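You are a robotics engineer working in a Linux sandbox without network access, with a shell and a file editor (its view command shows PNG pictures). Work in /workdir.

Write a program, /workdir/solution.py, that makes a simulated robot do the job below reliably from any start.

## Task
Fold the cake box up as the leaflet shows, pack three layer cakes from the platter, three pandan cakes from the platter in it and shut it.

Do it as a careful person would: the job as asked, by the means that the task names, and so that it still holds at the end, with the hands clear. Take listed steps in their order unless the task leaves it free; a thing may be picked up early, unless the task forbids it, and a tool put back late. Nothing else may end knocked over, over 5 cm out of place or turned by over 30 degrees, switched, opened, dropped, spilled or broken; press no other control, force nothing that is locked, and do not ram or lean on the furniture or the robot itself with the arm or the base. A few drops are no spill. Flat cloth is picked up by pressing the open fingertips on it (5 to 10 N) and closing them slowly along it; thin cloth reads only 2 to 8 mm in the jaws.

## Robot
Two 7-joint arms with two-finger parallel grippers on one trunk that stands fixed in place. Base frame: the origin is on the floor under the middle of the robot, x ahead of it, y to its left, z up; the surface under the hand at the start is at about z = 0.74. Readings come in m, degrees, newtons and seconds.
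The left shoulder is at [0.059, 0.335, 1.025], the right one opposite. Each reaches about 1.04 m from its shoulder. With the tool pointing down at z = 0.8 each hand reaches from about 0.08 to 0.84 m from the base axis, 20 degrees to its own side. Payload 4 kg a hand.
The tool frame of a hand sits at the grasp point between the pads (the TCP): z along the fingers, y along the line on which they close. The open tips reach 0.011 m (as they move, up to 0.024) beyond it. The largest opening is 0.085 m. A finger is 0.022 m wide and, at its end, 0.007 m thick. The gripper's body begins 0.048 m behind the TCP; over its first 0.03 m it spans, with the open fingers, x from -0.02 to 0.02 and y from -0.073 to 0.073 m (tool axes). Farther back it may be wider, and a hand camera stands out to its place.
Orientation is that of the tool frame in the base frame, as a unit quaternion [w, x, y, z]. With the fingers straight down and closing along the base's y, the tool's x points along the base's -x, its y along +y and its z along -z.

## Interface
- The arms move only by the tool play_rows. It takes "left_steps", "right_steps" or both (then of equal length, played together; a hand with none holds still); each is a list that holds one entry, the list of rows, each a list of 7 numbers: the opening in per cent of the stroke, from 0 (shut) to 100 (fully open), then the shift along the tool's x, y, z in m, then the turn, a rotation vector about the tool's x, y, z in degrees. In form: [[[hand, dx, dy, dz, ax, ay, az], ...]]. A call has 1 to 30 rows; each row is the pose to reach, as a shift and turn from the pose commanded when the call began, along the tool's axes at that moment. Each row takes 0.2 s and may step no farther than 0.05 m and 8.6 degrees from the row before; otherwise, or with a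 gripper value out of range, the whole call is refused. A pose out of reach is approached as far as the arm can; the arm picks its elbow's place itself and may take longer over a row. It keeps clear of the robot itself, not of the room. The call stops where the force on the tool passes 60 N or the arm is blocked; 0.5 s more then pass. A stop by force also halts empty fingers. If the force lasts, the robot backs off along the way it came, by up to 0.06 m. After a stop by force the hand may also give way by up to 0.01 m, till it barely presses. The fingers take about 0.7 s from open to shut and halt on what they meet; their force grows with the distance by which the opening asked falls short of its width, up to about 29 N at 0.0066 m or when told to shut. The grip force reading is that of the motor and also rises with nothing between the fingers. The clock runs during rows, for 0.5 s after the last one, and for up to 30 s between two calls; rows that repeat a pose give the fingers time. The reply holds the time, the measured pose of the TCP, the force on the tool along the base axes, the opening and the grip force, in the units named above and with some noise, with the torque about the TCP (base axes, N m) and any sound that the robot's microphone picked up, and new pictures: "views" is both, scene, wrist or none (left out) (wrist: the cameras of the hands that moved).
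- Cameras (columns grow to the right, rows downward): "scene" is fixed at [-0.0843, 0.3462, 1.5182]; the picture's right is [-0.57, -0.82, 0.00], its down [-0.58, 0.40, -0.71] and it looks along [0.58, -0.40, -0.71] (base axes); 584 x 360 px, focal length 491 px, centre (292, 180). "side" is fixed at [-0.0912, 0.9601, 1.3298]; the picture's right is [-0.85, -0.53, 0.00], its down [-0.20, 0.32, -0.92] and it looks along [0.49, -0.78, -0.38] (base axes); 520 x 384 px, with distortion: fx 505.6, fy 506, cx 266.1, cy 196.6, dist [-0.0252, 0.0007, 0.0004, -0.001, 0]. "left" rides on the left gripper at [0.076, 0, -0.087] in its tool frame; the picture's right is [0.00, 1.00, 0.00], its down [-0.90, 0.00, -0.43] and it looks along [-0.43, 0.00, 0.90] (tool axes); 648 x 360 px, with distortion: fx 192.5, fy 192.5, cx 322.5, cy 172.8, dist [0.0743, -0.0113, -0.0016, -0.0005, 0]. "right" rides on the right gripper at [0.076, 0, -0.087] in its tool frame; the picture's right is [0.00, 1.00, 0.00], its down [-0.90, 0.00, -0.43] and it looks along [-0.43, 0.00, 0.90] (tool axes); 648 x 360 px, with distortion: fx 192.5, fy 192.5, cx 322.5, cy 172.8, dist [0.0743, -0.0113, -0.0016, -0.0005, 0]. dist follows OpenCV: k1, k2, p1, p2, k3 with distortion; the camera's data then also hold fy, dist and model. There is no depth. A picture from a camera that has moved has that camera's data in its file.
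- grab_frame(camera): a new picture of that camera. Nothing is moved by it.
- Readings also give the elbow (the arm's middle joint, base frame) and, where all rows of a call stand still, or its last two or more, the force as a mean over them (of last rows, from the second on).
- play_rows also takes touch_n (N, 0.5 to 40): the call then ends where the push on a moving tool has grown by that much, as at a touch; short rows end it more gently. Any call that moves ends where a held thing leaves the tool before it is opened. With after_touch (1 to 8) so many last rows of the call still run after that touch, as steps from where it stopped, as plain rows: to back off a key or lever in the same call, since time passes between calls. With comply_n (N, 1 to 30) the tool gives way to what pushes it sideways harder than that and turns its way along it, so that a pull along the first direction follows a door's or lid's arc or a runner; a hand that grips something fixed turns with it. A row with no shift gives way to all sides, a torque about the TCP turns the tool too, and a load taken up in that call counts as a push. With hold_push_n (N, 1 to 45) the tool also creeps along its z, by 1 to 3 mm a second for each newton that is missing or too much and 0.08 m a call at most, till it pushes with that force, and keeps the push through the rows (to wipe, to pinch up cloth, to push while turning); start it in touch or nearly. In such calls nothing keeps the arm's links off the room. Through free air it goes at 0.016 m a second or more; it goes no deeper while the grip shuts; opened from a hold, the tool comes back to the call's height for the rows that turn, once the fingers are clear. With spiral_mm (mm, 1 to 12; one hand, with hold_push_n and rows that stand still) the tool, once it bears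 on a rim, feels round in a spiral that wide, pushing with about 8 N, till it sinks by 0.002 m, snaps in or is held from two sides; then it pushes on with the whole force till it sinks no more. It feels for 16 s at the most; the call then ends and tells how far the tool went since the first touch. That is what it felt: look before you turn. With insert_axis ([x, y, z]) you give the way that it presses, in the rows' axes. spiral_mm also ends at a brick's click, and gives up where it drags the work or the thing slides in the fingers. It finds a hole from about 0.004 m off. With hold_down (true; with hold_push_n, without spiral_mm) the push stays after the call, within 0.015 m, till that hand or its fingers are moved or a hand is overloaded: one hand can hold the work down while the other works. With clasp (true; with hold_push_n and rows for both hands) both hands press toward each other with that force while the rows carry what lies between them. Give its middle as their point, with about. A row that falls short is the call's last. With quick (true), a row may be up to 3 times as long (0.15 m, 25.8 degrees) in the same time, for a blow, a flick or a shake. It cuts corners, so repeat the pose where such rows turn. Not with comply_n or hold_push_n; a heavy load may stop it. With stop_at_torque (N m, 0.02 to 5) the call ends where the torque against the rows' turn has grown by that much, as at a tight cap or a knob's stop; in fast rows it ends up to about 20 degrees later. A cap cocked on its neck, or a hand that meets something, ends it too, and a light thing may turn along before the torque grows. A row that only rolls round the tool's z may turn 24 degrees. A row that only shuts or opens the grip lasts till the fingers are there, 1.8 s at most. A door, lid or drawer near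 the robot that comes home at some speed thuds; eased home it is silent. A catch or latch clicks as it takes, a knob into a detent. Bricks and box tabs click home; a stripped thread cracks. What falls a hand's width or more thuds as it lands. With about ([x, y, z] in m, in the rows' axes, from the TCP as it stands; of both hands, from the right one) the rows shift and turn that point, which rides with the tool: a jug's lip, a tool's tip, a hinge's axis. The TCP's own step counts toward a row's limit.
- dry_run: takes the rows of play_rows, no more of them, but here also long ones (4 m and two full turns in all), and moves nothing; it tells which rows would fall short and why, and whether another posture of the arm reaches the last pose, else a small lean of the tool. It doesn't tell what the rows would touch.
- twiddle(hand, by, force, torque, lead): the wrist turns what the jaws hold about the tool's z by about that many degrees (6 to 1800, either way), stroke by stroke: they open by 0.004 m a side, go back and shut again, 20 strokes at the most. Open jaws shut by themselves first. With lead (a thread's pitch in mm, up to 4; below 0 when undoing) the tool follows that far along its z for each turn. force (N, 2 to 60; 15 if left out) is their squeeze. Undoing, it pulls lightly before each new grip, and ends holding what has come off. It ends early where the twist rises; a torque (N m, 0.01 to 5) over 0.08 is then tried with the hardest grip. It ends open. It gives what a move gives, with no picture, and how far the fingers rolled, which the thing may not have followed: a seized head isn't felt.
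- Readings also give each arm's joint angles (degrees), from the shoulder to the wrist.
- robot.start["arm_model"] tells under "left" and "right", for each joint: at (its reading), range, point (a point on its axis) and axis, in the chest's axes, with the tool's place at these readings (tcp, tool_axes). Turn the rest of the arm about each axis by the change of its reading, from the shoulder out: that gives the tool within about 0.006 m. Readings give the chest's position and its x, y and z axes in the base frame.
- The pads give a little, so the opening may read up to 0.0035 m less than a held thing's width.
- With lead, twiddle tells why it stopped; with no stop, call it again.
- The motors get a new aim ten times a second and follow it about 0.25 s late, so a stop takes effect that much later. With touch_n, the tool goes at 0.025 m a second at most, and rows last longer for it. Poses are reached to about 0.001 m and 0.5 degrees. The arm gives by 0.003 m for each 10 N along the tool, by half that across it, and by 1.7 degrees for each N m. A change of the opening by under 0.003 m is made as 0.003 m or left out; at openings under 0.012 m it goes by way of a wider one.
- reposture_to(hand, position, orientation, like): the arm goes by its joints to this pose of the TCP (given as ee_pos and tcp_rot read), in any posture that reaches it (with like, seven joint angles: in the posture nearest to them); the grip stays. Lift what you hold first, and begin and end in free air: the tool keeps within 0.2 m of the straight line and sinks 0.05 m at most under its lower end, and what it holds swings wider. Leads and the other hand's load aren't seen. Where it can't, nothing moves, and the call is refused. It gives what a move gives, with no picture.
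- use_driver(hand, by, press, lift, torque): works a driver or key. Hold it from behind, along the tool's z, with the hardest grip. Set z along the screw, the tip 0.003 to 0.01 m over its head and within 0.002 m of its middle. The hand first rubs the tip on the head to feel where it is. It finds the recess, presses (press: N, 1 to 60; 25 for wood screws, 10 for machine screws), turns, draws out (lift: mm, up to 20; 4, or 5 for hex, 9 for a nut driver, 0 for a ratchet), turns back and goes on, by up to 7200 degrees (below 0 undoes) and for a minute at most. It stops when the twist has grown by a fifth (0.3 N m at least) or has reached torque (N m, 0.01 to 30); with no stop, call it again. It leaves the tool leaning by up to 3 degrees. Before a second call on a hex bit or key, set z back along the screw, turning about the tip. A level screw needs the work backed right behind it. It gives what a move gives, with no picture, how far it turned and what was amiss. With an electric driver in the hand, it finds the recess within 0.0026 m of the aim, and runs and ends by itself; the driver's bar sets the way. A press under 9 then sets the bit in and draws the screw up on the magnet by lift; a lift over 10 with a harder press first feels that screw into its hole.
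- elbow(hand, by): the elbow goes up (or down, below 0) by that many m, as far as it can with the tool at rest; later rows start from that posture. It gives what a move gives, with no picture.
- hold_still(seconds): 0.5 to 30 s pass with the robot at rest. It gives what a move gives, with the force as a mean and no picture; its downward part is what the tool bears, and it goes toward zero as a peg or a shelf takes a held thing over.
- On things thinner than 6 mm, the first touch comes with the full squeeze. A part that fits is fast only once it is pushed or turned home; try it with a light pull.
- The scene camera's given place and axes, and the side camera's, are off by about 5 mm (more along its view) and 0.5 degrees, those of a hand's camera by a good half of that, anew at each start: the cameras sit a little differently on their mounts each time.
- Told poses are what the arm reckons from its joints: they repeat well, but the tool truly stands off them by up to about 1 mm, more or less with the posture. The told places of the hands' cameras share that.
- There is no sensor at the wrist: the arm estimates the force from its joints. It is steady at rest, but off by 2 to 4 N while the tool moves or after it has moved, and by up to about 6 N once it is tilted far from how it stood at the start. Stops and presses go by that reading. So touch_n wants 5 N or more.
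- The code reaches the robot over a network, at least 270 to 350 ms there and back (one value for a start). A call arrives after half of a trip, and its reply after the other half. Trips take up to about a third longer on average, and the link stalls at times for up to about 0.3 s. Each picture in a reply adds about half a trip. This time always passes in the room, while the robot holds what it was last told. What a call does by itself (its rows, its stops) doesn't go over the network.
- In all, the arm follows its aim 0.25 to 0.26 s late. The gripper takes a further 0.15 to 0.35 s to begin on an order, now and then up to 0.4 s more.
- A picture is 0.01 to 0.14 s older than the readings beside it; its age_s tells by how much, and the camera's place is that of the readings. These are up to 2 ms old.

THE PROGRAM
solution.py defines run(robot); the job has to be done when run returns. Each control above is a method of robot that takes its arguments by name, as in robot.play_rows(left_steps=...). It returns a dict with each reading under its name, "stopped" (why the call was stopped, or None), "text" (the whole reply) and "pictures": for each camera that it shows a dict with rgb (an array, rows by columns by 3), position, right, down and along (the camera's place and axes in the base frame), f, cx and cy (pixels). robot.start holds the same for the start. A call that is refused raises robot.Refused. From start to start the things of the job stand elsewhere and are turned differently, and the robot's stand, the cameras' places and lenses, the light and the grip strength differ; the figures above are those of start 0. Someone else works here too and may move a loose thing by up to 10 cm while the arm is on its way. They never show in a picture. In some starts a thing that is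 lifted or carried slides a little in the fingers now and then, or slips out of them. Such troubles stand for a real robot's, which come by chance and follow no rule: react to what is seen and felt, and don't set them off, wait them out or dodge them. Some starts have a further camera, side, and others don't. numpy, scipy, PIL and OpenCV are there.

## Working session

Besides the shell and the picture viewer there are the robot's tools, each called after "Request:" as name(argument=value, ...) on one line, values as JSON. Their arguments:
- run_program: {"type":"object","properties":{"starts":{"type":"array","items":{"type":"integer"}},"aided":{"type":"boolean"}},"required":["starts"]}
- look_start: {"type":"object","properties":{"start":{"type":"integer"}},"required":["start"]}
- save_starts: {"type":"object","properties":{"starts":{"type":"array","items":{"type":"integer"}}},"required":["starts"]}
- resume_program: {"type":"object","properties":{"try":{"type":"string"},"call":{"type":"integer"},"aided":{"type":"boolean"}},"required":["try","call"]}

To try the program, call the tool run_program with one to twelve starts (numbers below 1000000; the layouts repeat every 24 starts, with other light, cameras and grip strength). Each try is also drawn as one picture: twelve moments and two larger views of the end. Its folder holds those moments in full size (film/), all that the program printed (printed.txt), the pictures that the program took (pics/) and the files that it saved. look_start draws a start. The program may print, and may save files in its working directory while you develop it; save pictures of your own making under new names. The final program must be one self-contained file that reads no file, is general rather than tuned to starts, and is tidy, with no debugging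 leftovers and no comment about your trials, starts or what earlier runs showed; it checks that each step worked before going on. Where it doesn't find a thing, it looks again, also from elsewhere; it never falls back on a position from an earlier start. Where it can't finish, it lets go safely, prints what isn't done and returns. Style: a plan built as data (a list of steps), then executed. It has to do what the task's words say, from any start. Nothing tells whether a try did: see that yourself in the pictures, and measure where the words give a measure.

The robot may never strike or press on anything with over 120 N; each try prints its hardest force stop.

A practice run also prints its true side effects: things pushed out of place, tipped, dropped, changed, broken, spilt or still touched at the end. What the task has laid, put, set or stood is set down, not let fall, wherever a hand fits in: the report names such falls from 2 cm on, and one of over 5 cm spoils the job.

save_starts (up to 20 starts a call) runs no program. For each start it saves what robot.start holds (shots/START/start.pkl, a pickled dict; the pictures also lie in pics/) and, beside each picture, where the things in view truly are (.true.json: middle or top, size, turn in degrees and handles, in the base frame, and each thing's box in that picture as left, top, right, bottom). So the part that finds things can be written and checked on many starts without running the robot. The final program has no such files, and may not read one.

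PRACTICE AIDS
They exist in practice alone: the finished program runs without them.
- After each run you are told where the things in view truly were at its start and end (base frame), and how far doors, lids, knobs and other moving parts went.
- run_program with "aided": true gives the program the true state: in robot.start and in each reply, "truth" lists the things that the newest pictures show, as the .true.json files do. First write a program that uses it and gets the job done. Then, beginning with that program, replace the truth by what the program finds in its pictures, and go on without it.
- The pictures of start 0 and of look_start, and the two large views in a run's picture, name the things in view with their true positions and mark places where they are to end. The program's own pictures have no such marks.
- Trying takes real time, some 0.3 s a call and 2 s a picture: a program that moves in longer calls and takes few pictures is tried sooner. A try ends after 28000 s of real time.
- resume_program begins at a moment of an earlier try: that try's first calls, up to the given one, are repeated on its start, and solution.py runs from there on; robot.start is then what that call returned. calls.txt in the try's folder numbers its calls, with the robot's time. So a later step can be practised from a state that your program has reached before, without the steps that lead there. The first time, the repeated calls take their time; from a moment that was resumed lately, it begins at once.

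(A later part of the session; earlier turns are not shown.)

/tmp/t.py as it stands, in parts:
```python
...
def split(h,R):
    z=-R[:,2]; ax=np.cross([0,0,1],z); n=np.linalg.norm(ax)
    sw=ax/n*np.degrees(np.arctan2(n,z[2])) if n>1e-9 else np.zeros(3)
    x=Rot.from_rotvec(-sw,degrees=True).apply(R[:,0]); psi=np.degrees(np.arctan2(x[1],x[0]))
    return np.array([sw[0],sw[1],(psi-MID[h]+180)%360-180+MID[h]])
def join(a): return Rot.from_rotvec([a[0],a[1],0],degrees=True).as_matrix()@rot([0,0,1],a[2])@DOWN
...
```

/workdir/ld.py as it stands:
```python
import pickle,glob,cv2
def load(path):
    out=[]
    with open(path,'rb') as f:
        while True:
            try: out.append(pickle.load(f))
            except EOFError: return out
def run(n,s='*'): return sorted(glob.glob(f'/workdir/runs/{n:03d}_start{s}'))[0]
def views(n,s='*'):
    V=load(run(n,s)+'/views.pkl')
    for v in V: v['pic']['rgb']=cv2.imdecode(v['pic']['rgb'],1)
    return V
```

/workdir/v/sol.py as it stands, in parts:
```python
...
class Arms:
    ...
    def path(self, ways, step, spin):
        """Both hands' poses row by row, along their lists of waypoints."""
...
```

```bash
cd /workdir && sed -n '/^237 /,/^252 /p;/^150 /,/^170 /p;/^298 /,/^345 /p' runs/071_start6/log.txt | sed -E 's/\(-?[0-2] -?[0-2] 1 -?[01] t0\)//; s/ +/ /g' | cut -c1-130; grep -HE "(pack_cake|close_on|set_down).* g([4-9]|[0-9][0-9])\." runs/06[4-9]*/log.txt | cut -c1-140
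```

```text
150 close_on:1116 cake[ 3. -5. -66.] t90 w56.1 g0.0 
151 close_on:1117 cake[ 2. -5. -30.] t90 w56.1 g0.0 
152 close_on:1118 cake[ 3. -4. -30.] t90 w40.5 g0.7 
153 put_back:1150 cake[ 3. -4. -30.] t90 w40.8 g1.1 
154 put_back:1151 cake[ 1. -21. -22.] t40 w40.8 g1.3 
155 set_down:1126 cake[ 1. -20. -21.] t37 w40.8 g1.3 
156 set_down:1127 cake[ 1. -9. -28.] t0 w47.7 g0.1 
157 set_down:1128 cake[ 2. -9. -72.] t0 w47.7 g0.1 
159 view_above:1455 
162 view_above:1455 
165 view_above:1455 
170 look q0.31 shift 0 0.1 l68,-256:0.94 l2,-1:0.57 l-49,1:0.60 p32,-307:0.93 p-27,-271:0.85 p-86,-234:0.83
237 look q0.32 shift 0 0.0 l51,-2:0.85 l-49,1:0.55 l-2,-1:0.58 p-30,39:0.86 p-27,-270:0.76 p32,-307:0.75
 -> True 0.435 0.009 179.4 RS=90 LS=90 RFE=93 LFE=92 RBE=91 LBE=91 FW=91 TOP=89 IW=179 BW=36 RW=93 LW=89 FL=64 elb [ 0.2 -0.31 1.4
## pack pandan cake 2
237 TRY 0
238 light_opening:1084 
239 light_opening:1086 
240 light_opening:1091 
241 hover_over:1104 
242 hover_over:1105 
243 cake moved by 1.6 fit 0.98 room 28
244 close_on:1116 cake[ -1. -1. -50.] t0 w54.3 g0.0 
245 close_on:1117 cake[ -0. 0. -20.] t0 w54.3 g0.1 
246 close_on:1118 cake[ 0. -0. -21.] t0 w36.0 g14.9 
247 pack_cake:1194 cake[ 1. -0. -26.] t1 w38.7 g0.6 stopped in row 1 (left hand): the held thing left the tool; the commanded pose
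248 pack_cake:1194 cake[ 0. 0. -26.] t1 w38.7 g0.8 
DROP at y -144
249 MOVED pandan cake [0.467 0.162 0.76 ] tilt 20
249 pack_cake:1194 w46.5 g0.1 
252 view_above:1455 
298 MOVED pandan cake [0.434 0.132 0.751] tilt 180
298 pack_cake:1194 w45.9 g0.1 
301 set_down:1126 w38.1 g0.1 
302 set_down:1127 w45.3 g0.1 
303 set_down:1128 w45.3 g0.1 
307 look q0.33 shift 0 0.0 l51,-2:0.81 l-2,-1:0.60 l-49,1:0.54 p33,48:1.01 p-30,40:0.79
307 TRY 1
309 view_above:1455 
312 view_above:1455 
315 view_above:1455 
316 LOST pandan (40, 40, 21) 180 yaw 0 fit 0.95 at [ 2. -125.] room 28 ('err', array([ 1., 2., -11.]), 'tilt', 180)
317 light_opening:1084 
318 light_opening:1086 
319 light_opening:1086 
320 light_opening:1086 
321 light_opening:1086 
322 light_opening:1086 
323 light_opening:1086 
324 light_opening:1086 
325 light_opening:1091 
326 MOVED pandan cake [0.403 0.132 0.751] tilt 180
326 close_on:1116 w54.3 g0.0 
327 MOVED pandan cake [0.35 0.131 0.751] tilt 180
327 close_on:1117 w54.3 g0.0 
328 close_on:1118 w37.5 g0.1 
329 put_back:1150 w37.5 g0.0 
330 put_back:1151 l-5,-3,-1 w37.5 g0.1 
331 set_down:1126 w37.5 g0.1 
332 set_down:1127 l-4,-3,1 w44.4 g0.0 
333 set_down:1128 w44.4 g0.0 
334 lift_hands:1366 l-5,-3,-0 
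335 view_above:1455 
338 view_above:1455 
341 view_above:1455 
344 view_above:1455 
347 view_above:1455 
352 look q0.32 shift 0 0.1 l50,-2:0.84 l-2,-1:0.61 l-49,1:0.54 p34,50:1.23 p-29,39:0.87
352 TRY 2
353 views_of_cakes:1343 
355 views_of_cakes:1343 
357 views_of_cakes:1343 
359 views_of_cakes:1343 
360 views_of_cakes:1343 
362 views_of_cakes:1343 
364 views_of_cakes:1343 
370 look q0.32 shift 0 0.0 l51,-2:0.84 l-2,-1:0.63 l-49,1:0.53 p34,49:1.12 p-29,39:0.84
370 TRY 3
371 views_of_cakes:1343 
373 views_of_cakes:1343 
375 views_of_cakes:1343 
377 views_of_cakes:1343 
378 views_of_cakes:1343 
380 views_of_cakes:1343 
382 views_of_cakes:1343 
388 look q0.32 shift 0 0.0 l51,-2:0.85 l-2,-1:0.62 l-49,1:0.55 p34,50:1.22 p-29,39:0.87
388 TRY 4
389 views_of_cakes:1343 
391 views_of_cakes:1343 
393 views_of_cakes:1343 
395 views_of_cakes:1343 
396 views_of_cakes:1343 
398 views_of_cakes:1343 
400 views_of_cakes:1343 
406 look q0.32 shift 0 0.0 l51,-2:0.85 l-2,-1:0.62 l-49,1:0.54 p34,50:1.18 p-29,39:0.89
 -> False 0.435 0.009 179.4 RS=90 LS=90 RFE=93 LFE=92 RBE=91 LBE=91 FW=91 TOP=89 IW=179 BW=36 RW=93 LW=89 FL=64 elb [ 0.2 -0.31 1.
```

```bash
cd /workdir && cat > v/show.py <<'E'
import sys; sys.path.insert(0,'/workdir')
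from ld import *
import numpy as np
V=views(int(sys.argv[1]),sys.argv[2]); lo,hi=map(int,sys.argv[3].split('-')); who=sys.argv[4:] 
S=[v for v in V if lo<=v['n']<=hi and v['cam']=='left' and (not who or v['who'] in who)][:9]
ims=[]
for v in S:
    im=v['pic']['rgb'][...,::-1].copy(); cv2.putText(im,f"{v['n']} {v['who']}",(5,20),0,0.6,(0,255,255),2); ims.append(im)
while len(ims)%3: ims.append(0*ims[0])
cv2.imwrite('v/o.png',np.vstack([np.hstack(ims[i:i+3]) for i in range(0,len(ims),3)]))
E
python3 - <<'E'
import sys; sys.path.insert(0,'/workdir')
from ld import *
import numpy as np
V=views(71)
S=[v for v in V if (156<=v['n']<=167 or 333<=v['n']<=348) and v['cam']=='left'][:9]
ims=[]
for v in S:
    im=v['pic']['rgb'][...,::-1].copy(); cv2.putText(im,f"{v['n']} {v['who']}",(5,20),0,0.6,(0,255,255),2); ims.append(im)
while len(ims)%3: ims.append(0*ims[0])
cv2.imwrite('/workdir/v/o.png',np.vstack([np.hstack(ims[i:i+3]) for i in range(0,len(ims),3)]))
E
```

```text
(no output)
```

View /workdir/v/o.png

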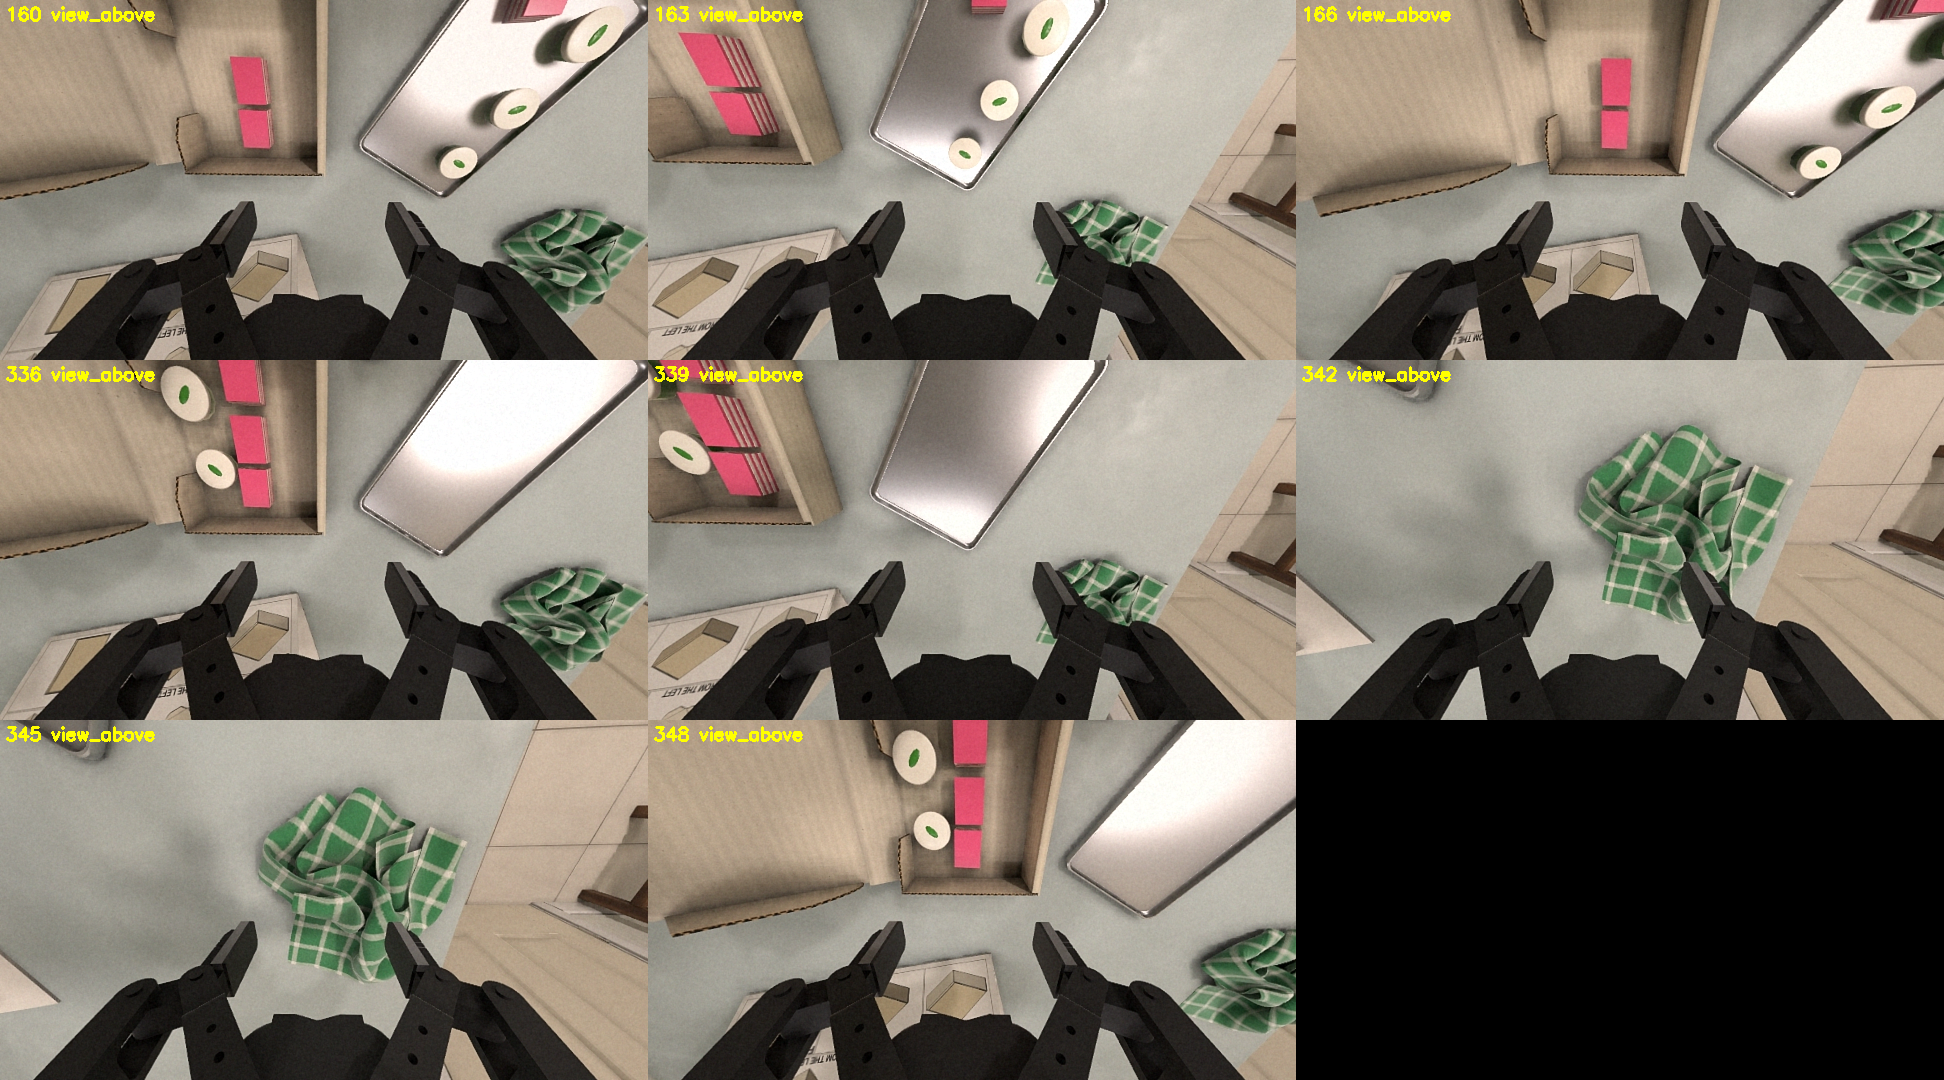

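```bash
cd /workdir && cat > v/t3.py <<'E'
import sys,re; sys.path.insert(0,'/workdir')
from ld import *
import numpy as np, os
rows=[]
for d in sorted(glob.glob('runs/06[4-9]_*')+glob.glob('runs/07*')):
    if not os.path.exists(d+'/log.pkl'): continue
    R=dict(load(d+'/log.pkl')); L=[l.split() for l in open(d+'/log.txt')]
    L=[(int(l[0]),l[1].split(':')[0]) for l in L if len(l)>1 and l[0].isdigit() and ':' in l[1]]
    i=0
    while i<len(L):
        if L[i][1]=='light_opening':
            j=i
            while L[j][1]=='light_opening': j+=1
            halts=[R[n]['left_width']*1000 for n,_ in L[i:j]]
            halts=[h for h in halts if h<42 and h<max(halts)-5]
            k=j
            while k<len(L) and not(L[k][1] in('pack_cake','close_on') and R[L[k][0]]['left_width']*1000<halts[-1]+3) and L[k][1]!='light_opening': k+=1
            if k<len(L) and L[k][1]!='light_opening':
                r=R[L[k][0]]; r2=R[L[k+1][0]]
                rows.append((d[5:],L[k][0],len(halts),halts[-1],R[L[k-1][0]]['left_width']*1000,r['left_width']*1000,r['left_gripper_force'],r2['left_width']*1000,r2['left_gripper_force'],r['clock']-R[L[k-1][0]]['clock'],halts))
            i=j
        i+=1
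pickle.dump(rows,open('v/grips.pkl','wb'))
print(len(rows))
for r in rows:
    if r[0].startswith('071') or r[6]>2.6: print(r[0],r[1],r[2],np.round(r[3:10],1),np.round(r[10],1))
A=np.array([r[2:10] for r in rows]); P=A[A[:,1]>34]; Q=A[A[:,1]<34]
for X in (P,Q): print(np.round(np.percentile(np.c_[X,X[:,3]-X[:,1]],(0,5,50,95,100),axis=0),2))
E
python3 v/t3.py; cat e_sq.py | head -40
```

```text
160
071_start6 19 4 [28.8 44.1 29.7  0.6 29.7  0.9  1.4] [28.8 29.7 28.8 28.8]
071_start6 42 2 [28.5 44.4 29.1  0.5 29.1  0.9  1.5] [28.5 28.5]
071_start6 61 1 [27.9 44.1 28.8  0.1 29.1  0.1  2.2] [27.9]
071_start6 80 3 [39.9 56.1 40.5  1.5 40.5  0.9  1.4] [40.5 41.1 39.9]
071_start6 106 2 [28.5 44.4 29.1  0.8 29.1  1.6  1.5] [28.5 28.5]
071_start6 126 2 [27.9 44.1 28.8  1.5 28.8  0.9  1.5] [29.1 27.9]
071_start6 152 2 [39.9 56.1 40.5  0.7 40.8  1.1  1.5] [41.1 39.9]
071_start6 180 2 [28.8 43.5 29.1  0.6 29.1  0.3  1.4] [28.8 28.8]
071_start6 201 2 [37.2 54.  37.5  1.5 37.5  1.3  1.6] [38.4 37.2]
071_start6 227 2 [37.2 54.3 38.4  2.3 38.1  1.1  1.5] [38.4 37.2]
071_start6 246 1 [37.5 54.3 36.  14.9 38.7  0.6  1.6] [37.5]
071_start6 274 3 [37.5 54.3 38.7  1.6 38.4  1.   1.5] [38.4 37.5 37.5]
071_start6 294 2 [38.1 54.  38.7  0.  39.3  0.4  2.2] [38.1 38.1]
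071_start6 328 7 [37.5 54.3 37.5  0.1 37.5  0.   1.4] [38.4 38.1 38.7 38.1 38.4 37.5 37.5]
[[ 1.   37.1  53.4  36.    0.   37.5   0.    1.3  -1.5 ]
 [ 1.   37.1  53.6  37.73  0.26 37.56  0.26  1.4  -0.1 ]
 [ 2.   37.6  54.1  38.4   1.1  38.3   0.8   1.45  0.7 ]
 [ 6.35 38.5  54.7  38.84  1.9  38.98  1.43  2.    1.13]
 [ 8.   39.9  56.1  40.5  14.9  40.8   1.8   2.2   1.2 ]]
[[ 1.   27.7  30.9  28.1   0.1  28.1   0.1   1.1  -0.5 ]
 [ 1.   27.9  43.5  28.4   0.3  28.4   0.3   1.4   0.3 ]
 [ 2.   28.45 44.1  28.8   1.   29.05  1.    1.4   0.4 ]
 [ 4.   28.8  44.7  29.68  1.4  29.6   1.5   1.67  0.97]
 [ 8.   29.6  44.9  30.1   1.8  30.1   1.9   2.3   1.3 ]]
def drag(g,B,T):
    H=lambda B,z: dict(left=[B.pose([0,-90,z],lean([0,-1],15),[0,1,0])],right=[B.pose([0,70,z],lean([0,1],15),[0,-1,0])])
    H=lambda B,z: dict(left=[B.pose([0,-90,z],lean([0,-1],15),[-1,0,0])],right=[B.pose([0,70,z],lean([0,1],15),[-1,0,0])])
    g.go(**H(B,120)); g.go(**H(B,10)); r=g.go(**H(B,-1),step=0.004); brief('press',r)
    r=g.go(**H(T,-1),step=0.01,turn=3); brief('drag',r)
    g.go(**H(T,20)); r=g.go(**H(T,120),views='both'); brief('up',r)
    return truebox(r)
def squeeze(g,B,hx,L,y,K,sw,ov,D,ends):
    def W(xl,xr,z,o=ov,dz=(0,0)): return dict(left=[edge_pose(B,[xl,y,z+dz[0]],[-1,0],[0,1,0],o,sw[0])],right=[edge_pose(B,[-xr,y,z+dz[1]],[1,0],[0,-1,0],o,-sw[1])])
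    def A(th,k,low=0):
        t=np.radians(th); x=hx+L*np.cos(t); z=L*np.sin(t)-low
        return W(x-k*D[0],x-k*D[1],z,dz=(0,-3*k))
    def path(L):
        return dict(left=[w['left'][0] for w in L],right=[w['right'][0] for w in L])
    e=hx+L
    g.go(**W(e+10,e+10,110)); g.go(**W(e+10,e+10,10)); r=g.go(**W(e+10,e+10,0),step=0.005); brief('down',r,*K)
    g.go(**A(0,0),step=0.004)
    r=g.go(**A(0,1),step=0.003); brief('D',r,*K)
    for th in (8,16,24): r=g.go(**A(th,1),step=0.002); brief(f'th{th}',r,*K)
    r=g.go(**path([A(20,0.3),A(12,0),W(e+10,e+10,6),W(e+10,e+10,0)]),step=0.004); brief('rel',r,*K)
    r=g.go(**A(0,0.6),step=0.003); brief('D',r,*K)
    for th,k in ((20,0.7),(35,0.6),(50,0.3)): r=g.go(**A(th,k,12),step=0.003); brief(f'th{th}',r,*K)
    for th in ends:
        t=np.radians(th); rad=L-10; x=hx+rad*np.cos(t)+1.5*np.sin(t)
        r=g.go(**W(x,x,1.5+rad*np.sin(t)-1.5*np.cos(t),0),step=0.005); brief(f'th{th}',r,*K)
    return lambda x,z: W(x,x,z,0)
def main(robot):
    g=Rig(robot)
    B=drag(g,Box(0.507,-0.184,-158.7),Box(0.44,-0.14,180))
    W=squeeze(g,B,91.5,49,10,('RS','LS'),(15,15),10,(22,18),(70,90,115,135,145))
    g.go(**W(80,70),step=0.01); r=g.go(**W(120,130),views='both'); brief('rel',r,'RS','LS','RFE','LBE','LFE','RBE')
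    B=truebox(r)
    W=squeeze(g,B,87.3,41.2,205,('RW','LW'),(25,15),14,(27,16),(70,90,120,145,165))
    for z in (6,2,-3):
        r=g.go(**W(57,z),step=0.004); brief(f'z{z}',r,'RW','LW')
    g.go(**W(60,30),step=0.01);g.go(**W(85,55),step=0.01); r=g.go(**W(110,130),views='both'); brief('rel',r,'RW','LW')
```

```bash
cd /workdir && cat > v/t4.py <<'E'
import pickle,numpy as np
rows=pickle.load(open('v/grips.pkl','rb'))
def wrap(d,p): return (d+p/2)%p-p/2
out=[]
for r in rows:
    h=r[10]; nom=28.6 if h[-1]<34 else (40.6 if h[-1]>39.5 else 37.9)
    o=nom
    for x in h:
        if x<o-0.1: break
        o=nom+wrap(x+0.3-nom,1.15)
    out.append((nom,o,h[-1],r[5],r[7],r[6],r[8],len(h),r[4],r[9]))
A=np.array(out)
for nom in (28.6,37.9):
    B=A[A[:,0]==nom]; w=(B[:,3]+B[:,4])/2; g=(B[:,5]+B[:,6])/2
    print('nom',nom,len(B))
    for lo in np.arange(nom-0.6,nom+0.6,0.2):
        m=(B[:,1]>=lo-.001)&(B[:,1]<lo+0.199)
        if m.any(): print(' asked %.1f n=%d'%(lo,m.sum()),'halt-asked',np.round(np.percentile((B[:,2]-B[:,1])[m],(0,50,100)),2),'loaded-asked',np.round(np.percentile((w-B[:,1])[m],(0,50,90,100)),2),'g',np.round(np.percentile(g[m],(0,50,100)),1))
    print(' g vs w',[(round(x,1),round(g[np.abs(w-x)<0.15].mean(),1),int((np.abs(w-x)<0.15).sum())) for x in np.arange(nom-0.6,nom+1.7,0.3) if (np.abs(w-x)<0.15).any()])
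E
python3 v/t4.py; grep -il "grid\|JAW" e*.py st*.py lib*.py; head -c 600 runs/071_start6/calls.txt; grep -E "^(23[89]|24[0-7]|59[89]|60[0-7])[^0-9]" runs/071_start6/calls.txt | cut -c1-200
```

```text
nom 28.6 86
 asked 28.0 n=4 halt-asked [-0.35 -0.35 -0.15] loaded-asked [0.05 0.1  0.36 0.45] g [1.  1.2 1.4]
 asked 28.2 n=12 halt-asked [-0.35 -0.25 -0.15] loaded-asked [-0.05  0.32  0.55  0.55] g [0.8 1.  1.2]
 asked 28.4 n=4 halt-asked [-0.55 -0.3   0.85] loaded-asked [-0.05  0.1   0.34  0.45] g [1.  1.1 1.2]
 asked 28.6 n=26 halt-asked [-0.7  -0.2   0.85] loaded-asked [0.   0.2  0.38 0.75] g [0.1 1.1 1.4]
 asked 28.8 n=5 halt-asked [-0.3 -0.3 -0.3] loaded-asked [0.  0.3 0.3 0.3] g [0.7 1.1 1.2]
 asked 29.0 n=35 halt-asked [-0.3 -0.3 -0.3] loaded-asked [-0.1   0.2   0.56  1.  ] g [0.2 1.  1.6]
 g vs w [(np.float64(28.0), np.float64(1.3), 2), (np.float64(28.3), np.float64(1.1), 4), (np.float64(28.6), np.float64(1.0), 14), (np.float64(28.9), np.float64(1.1), 26), (np.float64(29.2), np.float64(0.9), 29), (np.float64(29.5), np.float64(1.1), 7), (np.float64(29.8), np.float64(0.8), 1), (np.float64(30.1), np.float64(0.7), 3)]
nom 37.9 72
 asked 37.3 n=3 halt-asked [-0.25 -0.15 -0.15] loaded-asked [0.45 0.55 0.55 0.55] g [1.  1.  1.2]
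 asked 37.5 n=16 halt-asked [-0.45 -0.35  0.85] loaded-asked [-0.05  0.55  0.78  0.85] g [0.8 1.2 1.8]
 asked 37.7 n=9 halt-asked [-0.6  -0.3   0.85] loaded-asked [-0.3   0.4   0.63  0.75] g [0.  1.1 1.4]
 asked 37.9 n=21 halt-asked [-0.5 -0.3 -0.2] loaded-asked [-0.55  0.35  0.5   0.5 ] g [0.4 0.9 7.8]
 asked 38.1 n=3 halt-asked [-0.3 -0.3 -0.3] loaded-asked [0.2  0.2  0.44 0.5 ] g [0.6 0.8 0.8]
 asked 38.3 n=20 halt-asked [-0.3 -0.3 -0.3] loaded-asked [0.   0.1  0.51 0.9 ] g [0.2 0.8 1.4]
 g vs w [(np.float64(37.3), np.float64(7.8), 1), (np.float64(37.6), np.float64(0.8), 3), (np.float64(37.9), np.float64(1.0), 13), (np.float64(38.2), np.float64(1.0), 24), (np.float64(38.5), np.float64(1.0), 25), (np.float64(38.8), np.float64(1.0), 4), (np.float64(39.1), np.float64(0.2), 1), (np.float64(39.4), np.float64(0.4), 1)]
1 3.1 s reposture_to
2 18.6 s reposture_to
3 20.3 s play_rows
4 20.7 s grab_frame
5 21.2 s grab_frame
6 26.8 s play_rows
7 28.5 s play_rows
8 28.9 s grab_frame
9 29.4 s grab_frame
10 30.7 s play_rows
11 35.2 s play_rows
12 37.0 s play_rows
13 37.4 s grab_frame
14 38.0 s grab_frame
15 40.6 s play_rows
16 40.9 s grab_frame
17 41.5 s grab_frame
18 45.0 s play_rows
19 46.5 s play_rows
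20 48.6 s play_rows
21 49.7 s play_rows
22 51.1 s play_rows
23 52.8 s play_rows
24 53.1 s grab_frame
25 53.7 s grab_frame
26 56.6 s play_rows
27 56.9 s grab_frame
28 57.5 s grab_frame
29 61.1 s play_rows
30 62.7 s pl238 533.4 s play_rows
239 534.9 s play_rows
240 536.6 s play_rows
241 538.8 s play_rows
242 540.9 s play_rows
243 545.0 s play_rows
244 547.2 s play_rows
245 551.7 s play_rows
246 553.2 s play_rows
247 555.1 s play_rows
598 1175.3 s play_rows
599 1176.9 s play_rows
600 1178.4 s play_rows
601 1179.5 s play_rows
602 1181.5 s play_rows
603 1181.9 s grab_frame
604 1183.2 s play_rows
605 1185.2 s play_rows
606 1186.8 s play_rows
607 1187.8 s play_rows
```

```bash
cd /workdir && for d in runs/0[45]* runs/06[0-3]*; do echo "$d $(wc -l < $d/calls.txt 2>/dev/null) $(ls $d | grep -vE 'film|pics|calls|printed' | tr '\n' ' ') :: $(head -c 110 $d/printed.txt | tr '\n' '|')"; done | awk -F_ '!s[$1]++' | cut -c1-210; cat mke.sh; cat e_slip.py | head -20; cat v/pre6.txt
```

```text
runs/040_start0 143 log.pkl solution.py  :: clamp RW=0.0 LW=0.6 LID=0.0 BW=-0.0 (3 -0 2 0 t0) l[22,1,-1] r[-22,,0,,1]|th12 RW=13.6 LW=13.0 LID=0.0 BW=-0.0
runs/041_start0 151 log.pkl solution.py  :: clamp RW=0.2 LW=1.1 LID=-0.0 BW=0.0 (2 -1 2 0 t0) l[19,0,-1] r[-18,-1,,0]|th11 RW=12.6 LW=11.6 LID=-0.0 BW=0.0
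runs/042_start0 208 log.pkl solution.py  :: clamp RW=0.0 LW=0.4 LID=0.0 BW=-0.0 (4 1 2 1 t0) l[18,0,0] r[-17,-1,,1]|th11 RW=-0.1 LW=-0.2 LID=-0.0 BW=-0.0 
runs/043_start0 226 log.pkl solution.py  :: ready BW=None LID=0.1 FL=99.2 RW=96.1 LW=None (0 1 1 0 t0) l[-2,0,-2] r[-1,0,-1]|(65, 9) BW=None LID=3.9 FL=99
runs/044_start0 110 log.pkl solution.py  :: STOP stopped in row 12 (left hand): the arm was blocked; the commanded pose is now the measured one|ABORT stop
runs/045_start0 152 log.pkl solution.py  :: clamp RW=0.3 (-1 0 2 0 t0) l[-6,-3,23] r[14,1,1]|21 RW=20.8 (-2 0 2 0 t0) l[-6,-3,23] r[13,1,0]|rel RW=5.9 (-2
runs/046_start0 188 log.pkl solution.py  :: right [0.2611, -0.418, 1.3841] [-22.2, 31.7, -20.9, 103.5, 14.9, 47.5, -88.9] clock: 371.4|left_ee_pos: [0.479
runs/047_start0 193 log.pkl solution.py  :: pinch 0.0096|unpinch  (-0 1 2 0 t0) l[-1,0,-1] r[-1,0,-1]|clamp RW=0.3 (-2 1 2 0 t0) l[-9,-1,20] r[15,1,-1]|21
runs/048_start0 201 log.pkl solution.py  :: pinch 0.0096|unpinch  (-0 1 2 0 t0) l[-1,0,0] r[-1,0,-1]|clamp RW=0.4 (-3 1 2 0 t0) l[-6,-3,22] r[14,2,-2]|21 
runs/049_start0 124 log.pkl solution.py  :: pinch 0.0096|unpinch  (-1 1 2 0 t0) l[-2,0,-2] r[-1,0,0]|clock: 278.1 | left_ee_pos: [0.5013, -0.3009, 0.7686]
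runs/050_start0 4 log.pkl log.txt solution.py views.pkl  :: Traceback (most recent call last):|  File "<frozen runpy>", line 203, in _run_module_as_main|  File "<frozen r
runs/051_start0 60 log.pkl log.txt solution.py views.pkl  :: raise the right side: the hands would touch|TROUBLE the hands would touch|
runs/052_start0 95 log.pkl log.txt solution.py views.pkl  :: fold the right back ear in: stopped in row 2 (right hand): the force on the tool passed its limit at 83 N (the
runs/053_start0 184 log.pkl log.txt solution.py views.pkl  :: Not done: raise the front wall; lock the front wall; move the tray; raise the right wing; fold the right wing;
runs/054_start0 341 log.pkl log.txt solution.py views.pkl  :: Not done: lift the lid; shut the lid|
runs/055_start0 401 log.pkl log.txt solution.py views.pkl  :: 
runs/056_start12 5 log.pkl log.txt solution.py views.pkl  :: Traceback (most recent call last):|  File "<frozen runpy>", line 203, in _run_module_as_main|  File "<frozen r
runs/057_start1 456 log.pkl log.txt solution.py views.pkl  :: 
runs/058_start1 280 g.json solution.py  :: 
runs/059_start1 462 g.json log.pkl log.txt solution.py views.pkl  :: 
runs/060_start1 1200 g.json solution.py  :: 
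runs/061_start1 432 g.json log.pkl log.txt solution.py views.pkl  :: 
runs/062_start1 360 g.json solution.py  :: 
runs/063_start1 474 g.json log.pkl log.txt solution.py views.pkl  :: 
#!/bin/bash
cd /workdir; (cat src/a_base.py src/b_model.py src/b_cakes.py src/b_eyes.py src/c_steps.py src/d_plan.py; grep "^MODEL0" src/z_dev.py; cat v/state6.txt $1; echo "$2") > solution.py; python3 -c "import solution"

def run(robot):
    robot.start.setdefault('arm_model',MODEL0)
    arms=Arms(robot); f=open('log.txt','w')
    def say(tag):
        r=arms.reply; p=np.array(r['left_ee_pos'])
        c=min((t for t in r['truth'] if t['name']=='layer cake'),key=lambda t:np.linalg.norm(np.array(t['centre'])-p))
        print(tag,r['clock'],np.round(p,3),np.round((np.array(c['centre'])-p)*1000),c['tilt'],r['left_width'],r['left_gripper_force'],r['stopped'],r.get('heard'),flush=True)
    a=arms.aim['left']._replace(width=GRIP); arms.aim['left']=a
    say('start')
    b=Pose(np.array([0.487,0.007,a.p[2]+UP/1000]),Frame(0,0,179).pose((0,0,0)).R,GRIP)
    if UP: arms.go(step=20,left=raised(a,UP)); say('up')
    rows=arms.path({'left':[b]},35,8)
    for k in range(0,len(rows),PIECE):
        arms.go(step=36,spin=8.3,left=[r['left'] for r in rows[k:k+PIECE]]); say(k)
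def PRE(job):
    arms=job.arms; arms.aim['left']=arms.aim['left']._replace(width=28.25)
    arms.go(step=20,left=raised(arms.aim['left'],-61)); arms.go(left=arms.aim['left']._replace(width=40)); arms.go(left=raised(arms.aim['left'],90))
```

```bash
cd /workdir && for r in 058_start1 060_start1 062_start1; do echo "== $r"; tail -16 runs/$r/solution.py | cut -c1-190; python3 -c "
import json;g=json.load(open('runs/$r/g.json'));print(len(g),g[:2])" | cut -c1-300; done
```

```text
== 058_start1
import json
def run(robot):
    def go(*ws,dz=0): return robot.play_rows(left_steps=[[[w/0.85,0,0,dz,0,0,0] for w in ws]])
    out={}
    styles={'one row':[[26]],'three same':[[26]*3],'steps':[[33,29.5,26]],'calls 5':[[31],[26]],'calls 3.5':[[29.5],[26]],'six same':[[26]*6]}
    for k in range(14):
        for name,calls in styles.items():
            r=go(44,44); t=r['clock']; rec=[r['left_width']*1000]
            for c in calls:
                r=go(*c); rec+=[r['left_width']*1000,r['left_gripper_force'],r['clock']-t]; t=r['clock']
            r=robot.hold_still(seconds=0.5); rec+=[r['left_width']*1000]
            out.setdefault(name,[]).append([round(v,1) for v in rec])
    json.dump(out,open('g.json','w'))
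== 060_start1
def run(robot):
    out={}; z=[1]
    def go(ws,move=0):
        z[0]*=-1; n=len(ws)
        return robot.play_rows(left_steps=[[[w/0.85,0,0,z[0]*move*(i+1)/n,0,0,0] for i,w in enumerate(ws)]])
    styles={'only':([28],0),'moving':([28],0.002),'ramp':([40,36,32,28],0.008)}
    for k in range(50):
        for name,(ws,move) in styles.items():
            r=go([44,44,44],-move if 0 else move); t=r['clock']; rec=[]
            r=go(ws,move)
            for i in range(4):
                rec.append([round(r['clock']-t,2),round(r['left_width']*1000,1),r['left_gripper_force'],(r.get('stopped') or '')[:60]])
                if i<3: r=robot.dry_run(left_steps=[[[33,0,0,0,0,0,0]]])
                if 'left_width' not in r: r=robot.hold_still(seconds=0.5)
            out.setdefault(name,[]).append(rec)
    json.dump(out,open('g.json','w'))
== 062_start1
import json
import numpy as np
def run(robot):
    out=[]
    def play(*ws): return round(robot.play_rows(left_steps=[[[w/0.85,0,0,0,0,0,0] for w in ws]])['left_width']*1000,1)
    for a0,W in((27,44),(36.6,54)):
        for k in range(4):
            if k<2: play(85,W)
            else: robot.play_rows(left_steps=[[[w/0.85,0,0,0.002*(i%2),0,0,0] for i,w in enumerate((50,40,36,32,28,28))]])
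            out.append([a0,k,[play(W,a0+0.1*i) for i in list(range(18))+list(range(17,-1,-1))]])
        out.append([a0,'anchor',[(play(85,W),play(a0+0.5)) for i in range(8)]])
        out.append([a0,'anchor0',[(play(0,W),play(a0+0.5)) for i in range(8)]])
    json.dump(out,open('g.json','w'))
12 [[27, 0, [27.3, 27.3, 27.3, 27.3, 27.3, 27.3, 27.3, 28.1, 28.4, 28.4, 28.4, 28.4, 28.4, 28.4, 28.4, 28.7, 28.7, 28.7, 28.7, 28.7, 28.4, 28.4, 28.1, 28.1, 28.1, 28.1, 28.4, 28.1, 28.1, 28.1, 28.1, 26.7, 27.3, 27.3, 27.3, 27.3]], [27, 1, [27.3, 27.3, 27.3, 27.3, 27.3, 27.3, 27.3, 27.3, 28.4, 28.4, Traceback (most recent call last):
  File "<string>", line 2, in <module>
    import json;g=json.load(open('runs/058_start1/g.json'));print(len(g),g[:2])
                                                                         ~^^^^
KeyError: slice(None, 2, None)
Traceback (most recent call last):
  File "<string>", line 2, in <module>
    import json;g=json.load(open('runs/060_start1/g.json'));print(len(g),g[:2])
                                                                         ~^^^^
KeyError: slice(None, 2, None)
```

```bash
cd /workdir && python3 - <<'E'
import json,numpy as np
g=json.load(open('runs/062_start1/g.json'))
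for a0,k,v in g:
    if isinstance(k,int):
        print(a0,k,'up  ',' '.join('%.1f'%x for x in v[:18])); print(a0,k,'down',' '.join('%.1f'%x for x in v[18:][::-1]))
    else: print(a0,k,v)
g=json.load(open('runs/060_start1/g.json'))
for k,v in g.items(): print(k,' '.join('%.1f'%np.mean([x[1] for x in r]) for r in v)); print('   t',' '.join('%.1f'%r[0][0] for r in v[:25]))
g=json.load(open('runs/058_start1/g.json'))
for k,v in g.items(): print(k,[r[-1] for r in v])
E
```

```text
27 0 up   27.3 27.3 27.3 27.3 27.3 27.3 27.3 28.1 28.4 28.4 28.4 28.4 28.4 28.4 28.4 28.7 28.7 28.7
27 0 down 27.3 27.3 27.3 27.3 26.7 28.1 28.1 28.1 28.1 28.4 28.1 28.1 28.1 28.1 28.4 28.4 28.7 28.7
27 1 up   27.3 27.3 27.3 27.3 27.3 27.3 27.3 27.3 28.4 28.4 27.5 28.7 28.7 28.7 28.7 28.7 28.7 28.7
27 1 down 27.3 27.3 27.3 27.3 27.3 27.3 27.3 27.3 28.4 28.4 28.1 28.1 28.1 28.7 28.7 28.4 28.4 28.4
27 2 up   26.7 26.7 26.7 26.7 26.7 27.3 27.3 27.3 28.4 28.4 28.4 28.4 28.4 28.4 28.4 28.4 28.4 28.4
27 2 down 27.3 27.3 27.3 27.3 27.3 27.3 28.1 28.1 28.1 28.1 28.1 28.1 28.1 28.7 28.7 28.4 28.4 28.4
27 3 up   27.3 26.7 26.7 27.3 27.3 28.1 27.3 28.4 28.4 28.1 28.1 28.4 28.4 28.4 28.4 28.4 28.4 28.4
27 3 down 27.3 27.3 27.5 27.5 27.5 27.5 27.5 27.5 27.5 27.5 27.5 28.4 28.7 28.7 28.7 28.4 28.4 28.4
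27 anchor [[44.4, 27.3], [44.4, 27.3], [44.1, 28.1], [44.1, 28.1], [44.4, 27.5], [44.1, 28.1], [44.4, 27.3], [43.5, 27.5]]
27 anchor0 [[44.4, 27.3], [44.7, 27.5], [44.4, 27.5], [44.7, 27.5], [44.1, 28.1], [44.1, 28.1], [44.4, 27.3], [44.4, 27.3]]
36.6 0 up   37.1 37.1 37.1 37.1 37.1 37.7 37.7 37.7 37.7 37.7 37.7 37.7 37.7 38.3 38.3 38.3 38.3 38.3
36.6 0 down 36.5 36.5 37.1 37.1 37.1 37.1 37.1 37.1 37.1 37.1 37.1 38.3 38.3 38.3 38.3 38.3 38.3 38.3
36.6 1 up   36.5 36.5 37.1 36.8 36.8 36.8 36.8 37.1 37.7 37.7 37.7 37.7 37.7 37.7 37.7 37.7 38.9 38.9
36.6 1 down 37.1 37.1 37.1 37.1 37.1 37.1 37.1 37.1 37.1 37.7 37.7 37.7 37.7 37.7 37.7 37.7 38.9 38.9
36.6 2 up   36.5 36.5 36.8 36.8 36.8 37.7 37.7 37.1 37.1 38.0 38.0 38.0 38.0 38.0 38.0 38.3 38.3 38.3
36.6 2 down 36.5 36.5 37.1 37.1 37.7 37.7 37.7 37.7 37.7 37.7 37.7 37.7 37.7 37.7 38.3 38.3 38.3 38.3
36.6 3 up   36.8 36.8 36.8 36.8 37.1 36.8 36.8 37.1 37.1 37.1 37.7 38.0 37.7 38.0 38.3 38.0 38.3 38.3
36.6 3 down 36.8 36.8 36.8 36.8 36.8 37.1 37.1 37.1 37.1 37.1 37.1 38.3 38.0 38.0 38.0 38.0 38.0 38.3
36.6 anchor [[54.5, 37.1], [53.9, 36.8], [54.5, 37.1], [53.9, 37.1], [53.9, 36.8], [54.8, 37.7], [53.9, 36.8], [54.5, 37.1]]
36.6 anchor0 [[53.6, 37.7], [53.9, 36.8], [54.8, 37.7], [54.8, 37.7], [53.9, 37.1], [54.5, 37.1], [53.9, 37.1], [53.9, 37.1]]
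only 28.4 28.1 28.4 28.1 27.5 28.4 27.5 27.5 27.5 27.5 28.1 27.5 27.5 28.4 28.1 28.4 28.1 28.4 28.1 28.4 28.4 28.4 28.1 28.4 28.4 27.5 28.4 28.4 27.5 27.5 27.5 27.5 28.1 28.4 28.1 27.5 28.1 28.1 28.4 28.1 28.4 28.1 28.1 28.1 27.5 28.4 28.1 28.1 27.5 28.4
   t 1.6 1.4 1.4 1.5 1.5 1.5 1.6 1.4 1.4 1.6 1.5 1.5 1.5 1.4 1.7 1.5 1.4 1.6 1.5 1.5 1.4 1.5 1.4 1.5 1.6
moving 28.4 28.1 28.4 28.1 27.5 28.4 27.5 27.5 27.5 27.5 28.1 27.5 28.1 28.4 28.1 28.4 28.1 28.4 28.1 28.4 28.4 28.4 28.1 28.4 28.4 27.5 28.4 28.4 27.5 27.5 27.5 27.5 28.1 28.4 28.1 27.5 28.1 28.1 28.4 28.1 28.4 28.4 28.1 28.1 27.5 28.4 28.1 28.1 27.5 28.4
   t 1.5 1.5 1.6 1.5 1.6 1.5 1.6 1.6 1.6 1.6 1.6 1.6 1.5 1.5 1.6 1.5 1.5 1.6 1.5 1.6 1.6 1.5 1.5 1.5 1.6
ramp 28.1 28.4 28.1 27.5 28.4 27.5 27.5 27.5 27.5 28.1 27.5 27.6 28.4 28.1 28.4 28.1 28.4 28.1 28.4 28.4 28.4 28.1 28.4 28.4 27.5 28.4 28.4 27.5 27.5 27.5 27.5 28.1 28.4 28.1 27.5 28.1 28.1 28.4 28.1 28.4 28.1 28.1 28.1 27.5 28.4 28.1 28.1 27.5 28.4 28.1
   t 1.7 1.7 1.7 1.6 1.6 1.7 1.6 1.7 1.7 1.7 1.7 1.7 1.7 1.7 1.7 1.7 1.6 1.6 1.6 1.7 1.7 1.7 1.6 1.7 1.8
one row [26.4, 26.4, 26.1, 26.1, 26.1, 26.1, 25.5, 25.5, 25.5, 26.4, 26.4, 26.1, 26.1, 25.5]
three same [26.4, 26.4, 26.1, 26.1, 26.1, 26.1, 25.5, 25.5, 25.5, 26.4, 26.4, 26.1, 26.1, 25.5]
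steps [26.4, 26.1, 26.1, 26.1, 26.1, 25.5, 25.5, 25.5, 26.4, 26.4, 26.1, 26.1, 25.5, 26.1]
calls 5 [26.4, 26.1, 26.1, 26.1, 26.1, 25.5, 25.5, 25.5, 26.4, 26.4, 26.1, 26.1, 25.5, 26.1]
calls 3.5 [26.4, 26.1, 26.1, 26.1, 26.1, 25.5, 25.5, 25.5, 26.4, 26.4, 26.1, 26.1, 25.5, 26.1]
six same [26.4, 26.1, 26.1, 26.1, 26.1, 25.5, 25.5, 25.5, 26.4, 26.4, 26.1, 26.1, 25.5, 26.1]
```

```bash
cd /workdir && grep -HE -A2 "cake\[.* g([4-9]|[0-9][0-9])\." runs/05[4-9]*/log.txt runs/06[0-3]*/log.txt | sed -E 's/\(-?[0-3] -?[0-3] 1 -?[01] t0\)//; s/ +/ /g; s/runs.//; s/.log.txt//' | cut -c1-135 | head -50; for r in 057_start1 059_start1 061_start1 063_start1; do echo == $r; grep -E "SQUEEZE|grip" runs/$r/solution.py | grep -vE "def |gripper|tip\(" | cut -c1-150 | head -12; done
```

```text
056_start17:369 pack_cake:612 l1,-1,7 cake[ 1. 0. -13.] t1 w27.3 g4.3 
056_start17-370 pack_cake:613 cake[ 1. 1. -13.] t1 w27.3 g2.9 
056_start17-371 pack_cake:616 cake[ 1. -1. -13.] t3 w27.3 g3.9 
--
056_start3:371 pack_cake:612 cake[ 1. 0. -22.] t0 w26.0 g4.8 
056_start3:372 pack_cake:613 cake[ 1. 0. -22.] t0 w26.0 g4.1 
056_start3-373 pack_cake:616 cake[ -1. 0. -22.] t0 w26.0 g3.6 
056_start3:374 pack_cake:616 cake[ -1. 1. -21.] t0 w26.0 g4.3 
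056_start3-376 pack_cake:619 cake[ -1. 1. -22.] t0 w26.0 g3.8 
056_start3-377 pack_cake:620 cake[ -1. 1. -22.] t0 w34.9 g0.1 
--
056_start3:422 pack_cake:612 cake[ -0. 0. -21.] t0 w35.3 g17.3 
056_start3-423 pack_cake:613 cake[ -0. 0. -24.] t1 w36.3 g1.0 stopped in row 1 (left hand): the held thing left the tool; the commanded
056_start3-424 pack_cake:613 cake[ 0. -0. -24.] t1 w36.3 g1.0 
--
056_start3:439 pack_cake:612 cake[ 0. 0. -21.] t0 w35.7 g12.4 
056_start3-440 pack_cake:613 cake[ -0. 0. -37.] t0 w36.3 g0.0 stopped in row 2 (left hand): the held thing left the tool; the commanded
056_start3-441 pack_cake:613 cake[ -0. -0. -83.] t0 w36.3 g0.0 
--
056_start5:364 pack_cake:613 cake[ -0. -1. -22.] t0 w28.4 g6.7 
056_start5-365 pack_cake:616 BW=34 cake[ -1. 0. -23.] t0 w26.8 g3.4 
056_start5-367 pack_cake:619 cake[ -1. -0. -22.] t0 w26.8 g3.6 
--
057_start1:360 grasp:627 cake[ 0. -0. -22.] t0 w25.5 g6.1 
057_start1:361 pack_cake:655 cake[ -0. -0. -22.] t0 w25.5 g5.9 
057_start1:362 pack_cake:657 cake[ -1. 0. -22.] t0 w25.5 g5.1 
057_start1:364 set_down:651 cake[ -1. 0. -22.] t0 w25.5 g5.8 
057_start1-365 set_down:652 cake[ -1. 1. -22.] t0 w35.1 g0.1 
057_start1-366 set_down:653 cake[ -1. 1. -84.] t0 w35.1 g0.2 
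--
057_start1:376 grasp:627 cake[ -0. 0. -23.] t0 w25.5 g6.9 
057_start1:377 pack_cake:655 cake[ -0. 0. -23.] t0 w25.5 g6.4 
057_start1:378 pack_cake:657 cake[ 1. 0. -27.] t1 w25.5 g5.9 
057_start1:380 set_down:651 cake[ -1. 1. -26.] t0 w25.5 g6.4 stopped in row 5 (left hand): the held thing left the tool; the commanded 
057_start1:381 set_down:651 l1,0,5 cake[ -1. 1. -26.] t0 w25.5 g6.9 
057_start1-382 set_down:652 cake[ -1. 1. -26.] t0 w35.1 g0.0 
057_start1-383 set_down:653 cake[ 0. 0. -84.] t0 w35.1 g0.1 
--
057_start12:352 grasp:627 cake[ 1. -1. -22.] t0 w25.5 g6.0 
057_start12:353 pack_cake:655 cake[ 1. -1. -22.] t0 w25.5 g5.9 
057_start12:354 pack_cake:657 BW=37 cake[ 1. -1. -22.] t0 w25.5 g6.5 
057_start12:356 set_down:651 cake[ 1. -1. -22.] t0 w25.5 g5.8 
057_start12-357 set_down:652 cake[ 1. -1. -22.] t0 w35.1 g0.0 
057_start12-358 set_down:653 cake[ 0. -2. -84.] t0 w35.1 g0.1 
--
057_start12:368 grasp:627 cake[ 1. -2. -22.] t0 w26.4 g4.3 
057_start12:369 pack_cake:655 cake[ 1. -1. -22.] t0 w26.4 g4.8 
057_start12:370 pack_cake:657 cake[ 1. -1. -23.] t0 w26.4 g4.8 
057_start12:372 set_down:651 cake[ 0. -1. -22.] t0 w26.4 g4.6 
057_start12-373 set_down:652 cake[ -0. -1. -23.] t0 w34.8 g0.1 
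== 057_start1
    for grip in width - np.arange(4, 9):
        pose = cake_grip(at, z, grip)
        arms.go(left=[pose._replace(width=grip + gap) for gap in (7, 3.5, 0)])
        if arms.grip('left') > FIRM_GRIP:
            return grip
    """Take a cake with a light grip and set it down at its seat in the box."""
        at = grip_place(cake, job.obstacles(cake))
        arms.travel(left=cake_grip(at, 100, width + 14))
        arms.go(left=cake_grip(at, 62 if job.in_box(cake) else 45, width + 14))
    at, z = grip_place(cake, job.obstacles(cake)), cake.foot + 9
    arms.go(left=cake_grip(at, 62 if job.in_box(cake) else 45, width + 14))
    arms.go(feel=True, left=cake_grip(at, z, width - 4)._replace(width=width + 14))
== 059_start1
    for grip in width - np.arange(4, 9):
        pose = cake_grip(at, z, grip)
        arms.go(left=[pose._replace(width=grip + gap) for gap in (7, 3.5, 0)])
        if arms.grip('left') > FIRM_GRIP:
            return grip
    """Take a cake with a light grip and set it down at its seat in the box."""
        at = grip_place(cake, job.obstacles(cake))
        arms.travel(left=cake_grip(at, 100, width + 14))
        arms.go(left=cake_grip(at, 62 if job.in_box(cake) else 45, width + 14))
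    at, z = grip_place(cake, job.obstacles(cake)), cake.foot + 9
    arms.go(left=cake_grip(at, 62 if job.in_box(cake) else 45, width + 14))
    arms.go(feel=True, left=cake_grip(at, z, width - 4)._replace(width=width + 14))
== 061_start1
    for grip in width - np.arange(4, 9):
        pose = cake_grip(at, z, grip)
        arms.go(left=[pose._replace(width=grip + gap) for gap in (7, 3.5, 0)])
        if arms.grip('left') > FIRM_GRIP:
            return grip
    """Take a cake with a light grip and set it down at its seat in the box."""
        at = grip_place(cake, job.obstacles(cake))
        arms.travel(left=cake_grip(at, 100, width + 14))
        arms.go(left=cake_grip(at, 62 if job.in_box(cake) else 45, width + 14))
    at, z = grip_place(cake, job.obstacles(cake)), cake.foot + 9
    arms.go(left=cake_grip(at, 62 if job.in_box(cake) else 45, width + 14))
    arms.go(feel=True, left=cake_grip(at, z, width - 4)._replace(width=width + 14))
== 063_start1
    for grip in width - np.arange(4, 9):
        pose = cake_grip(at, z, grip)
        arms.go(left=[pose._replace(width=grip + gap) for gap in (7, 3.5, 0)])
        if arms.grip('left') > FIRM_GRIP:
            return grip
    """Take a cake with a light grip and set it down at its seat in the box."""
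        at = grip_place(cake, job.obstacles(cake))
        arms.travel(left=cake_grip(at, 100, width + 14))
        arms.go(left=cake_grip(at, 62 if job.in_box(cake) else 45, width + 14))
    at, z = grip_place(cake, job.obstacles(cake)), cake.foot + 9
    arms.go(left=cake_grip(at, 62 if job.in_box(cake) else 45, width + 14))
    arms.go(feel=True, left=cake_grip(at, z, width - 4)._replace(width=width + 14))
```

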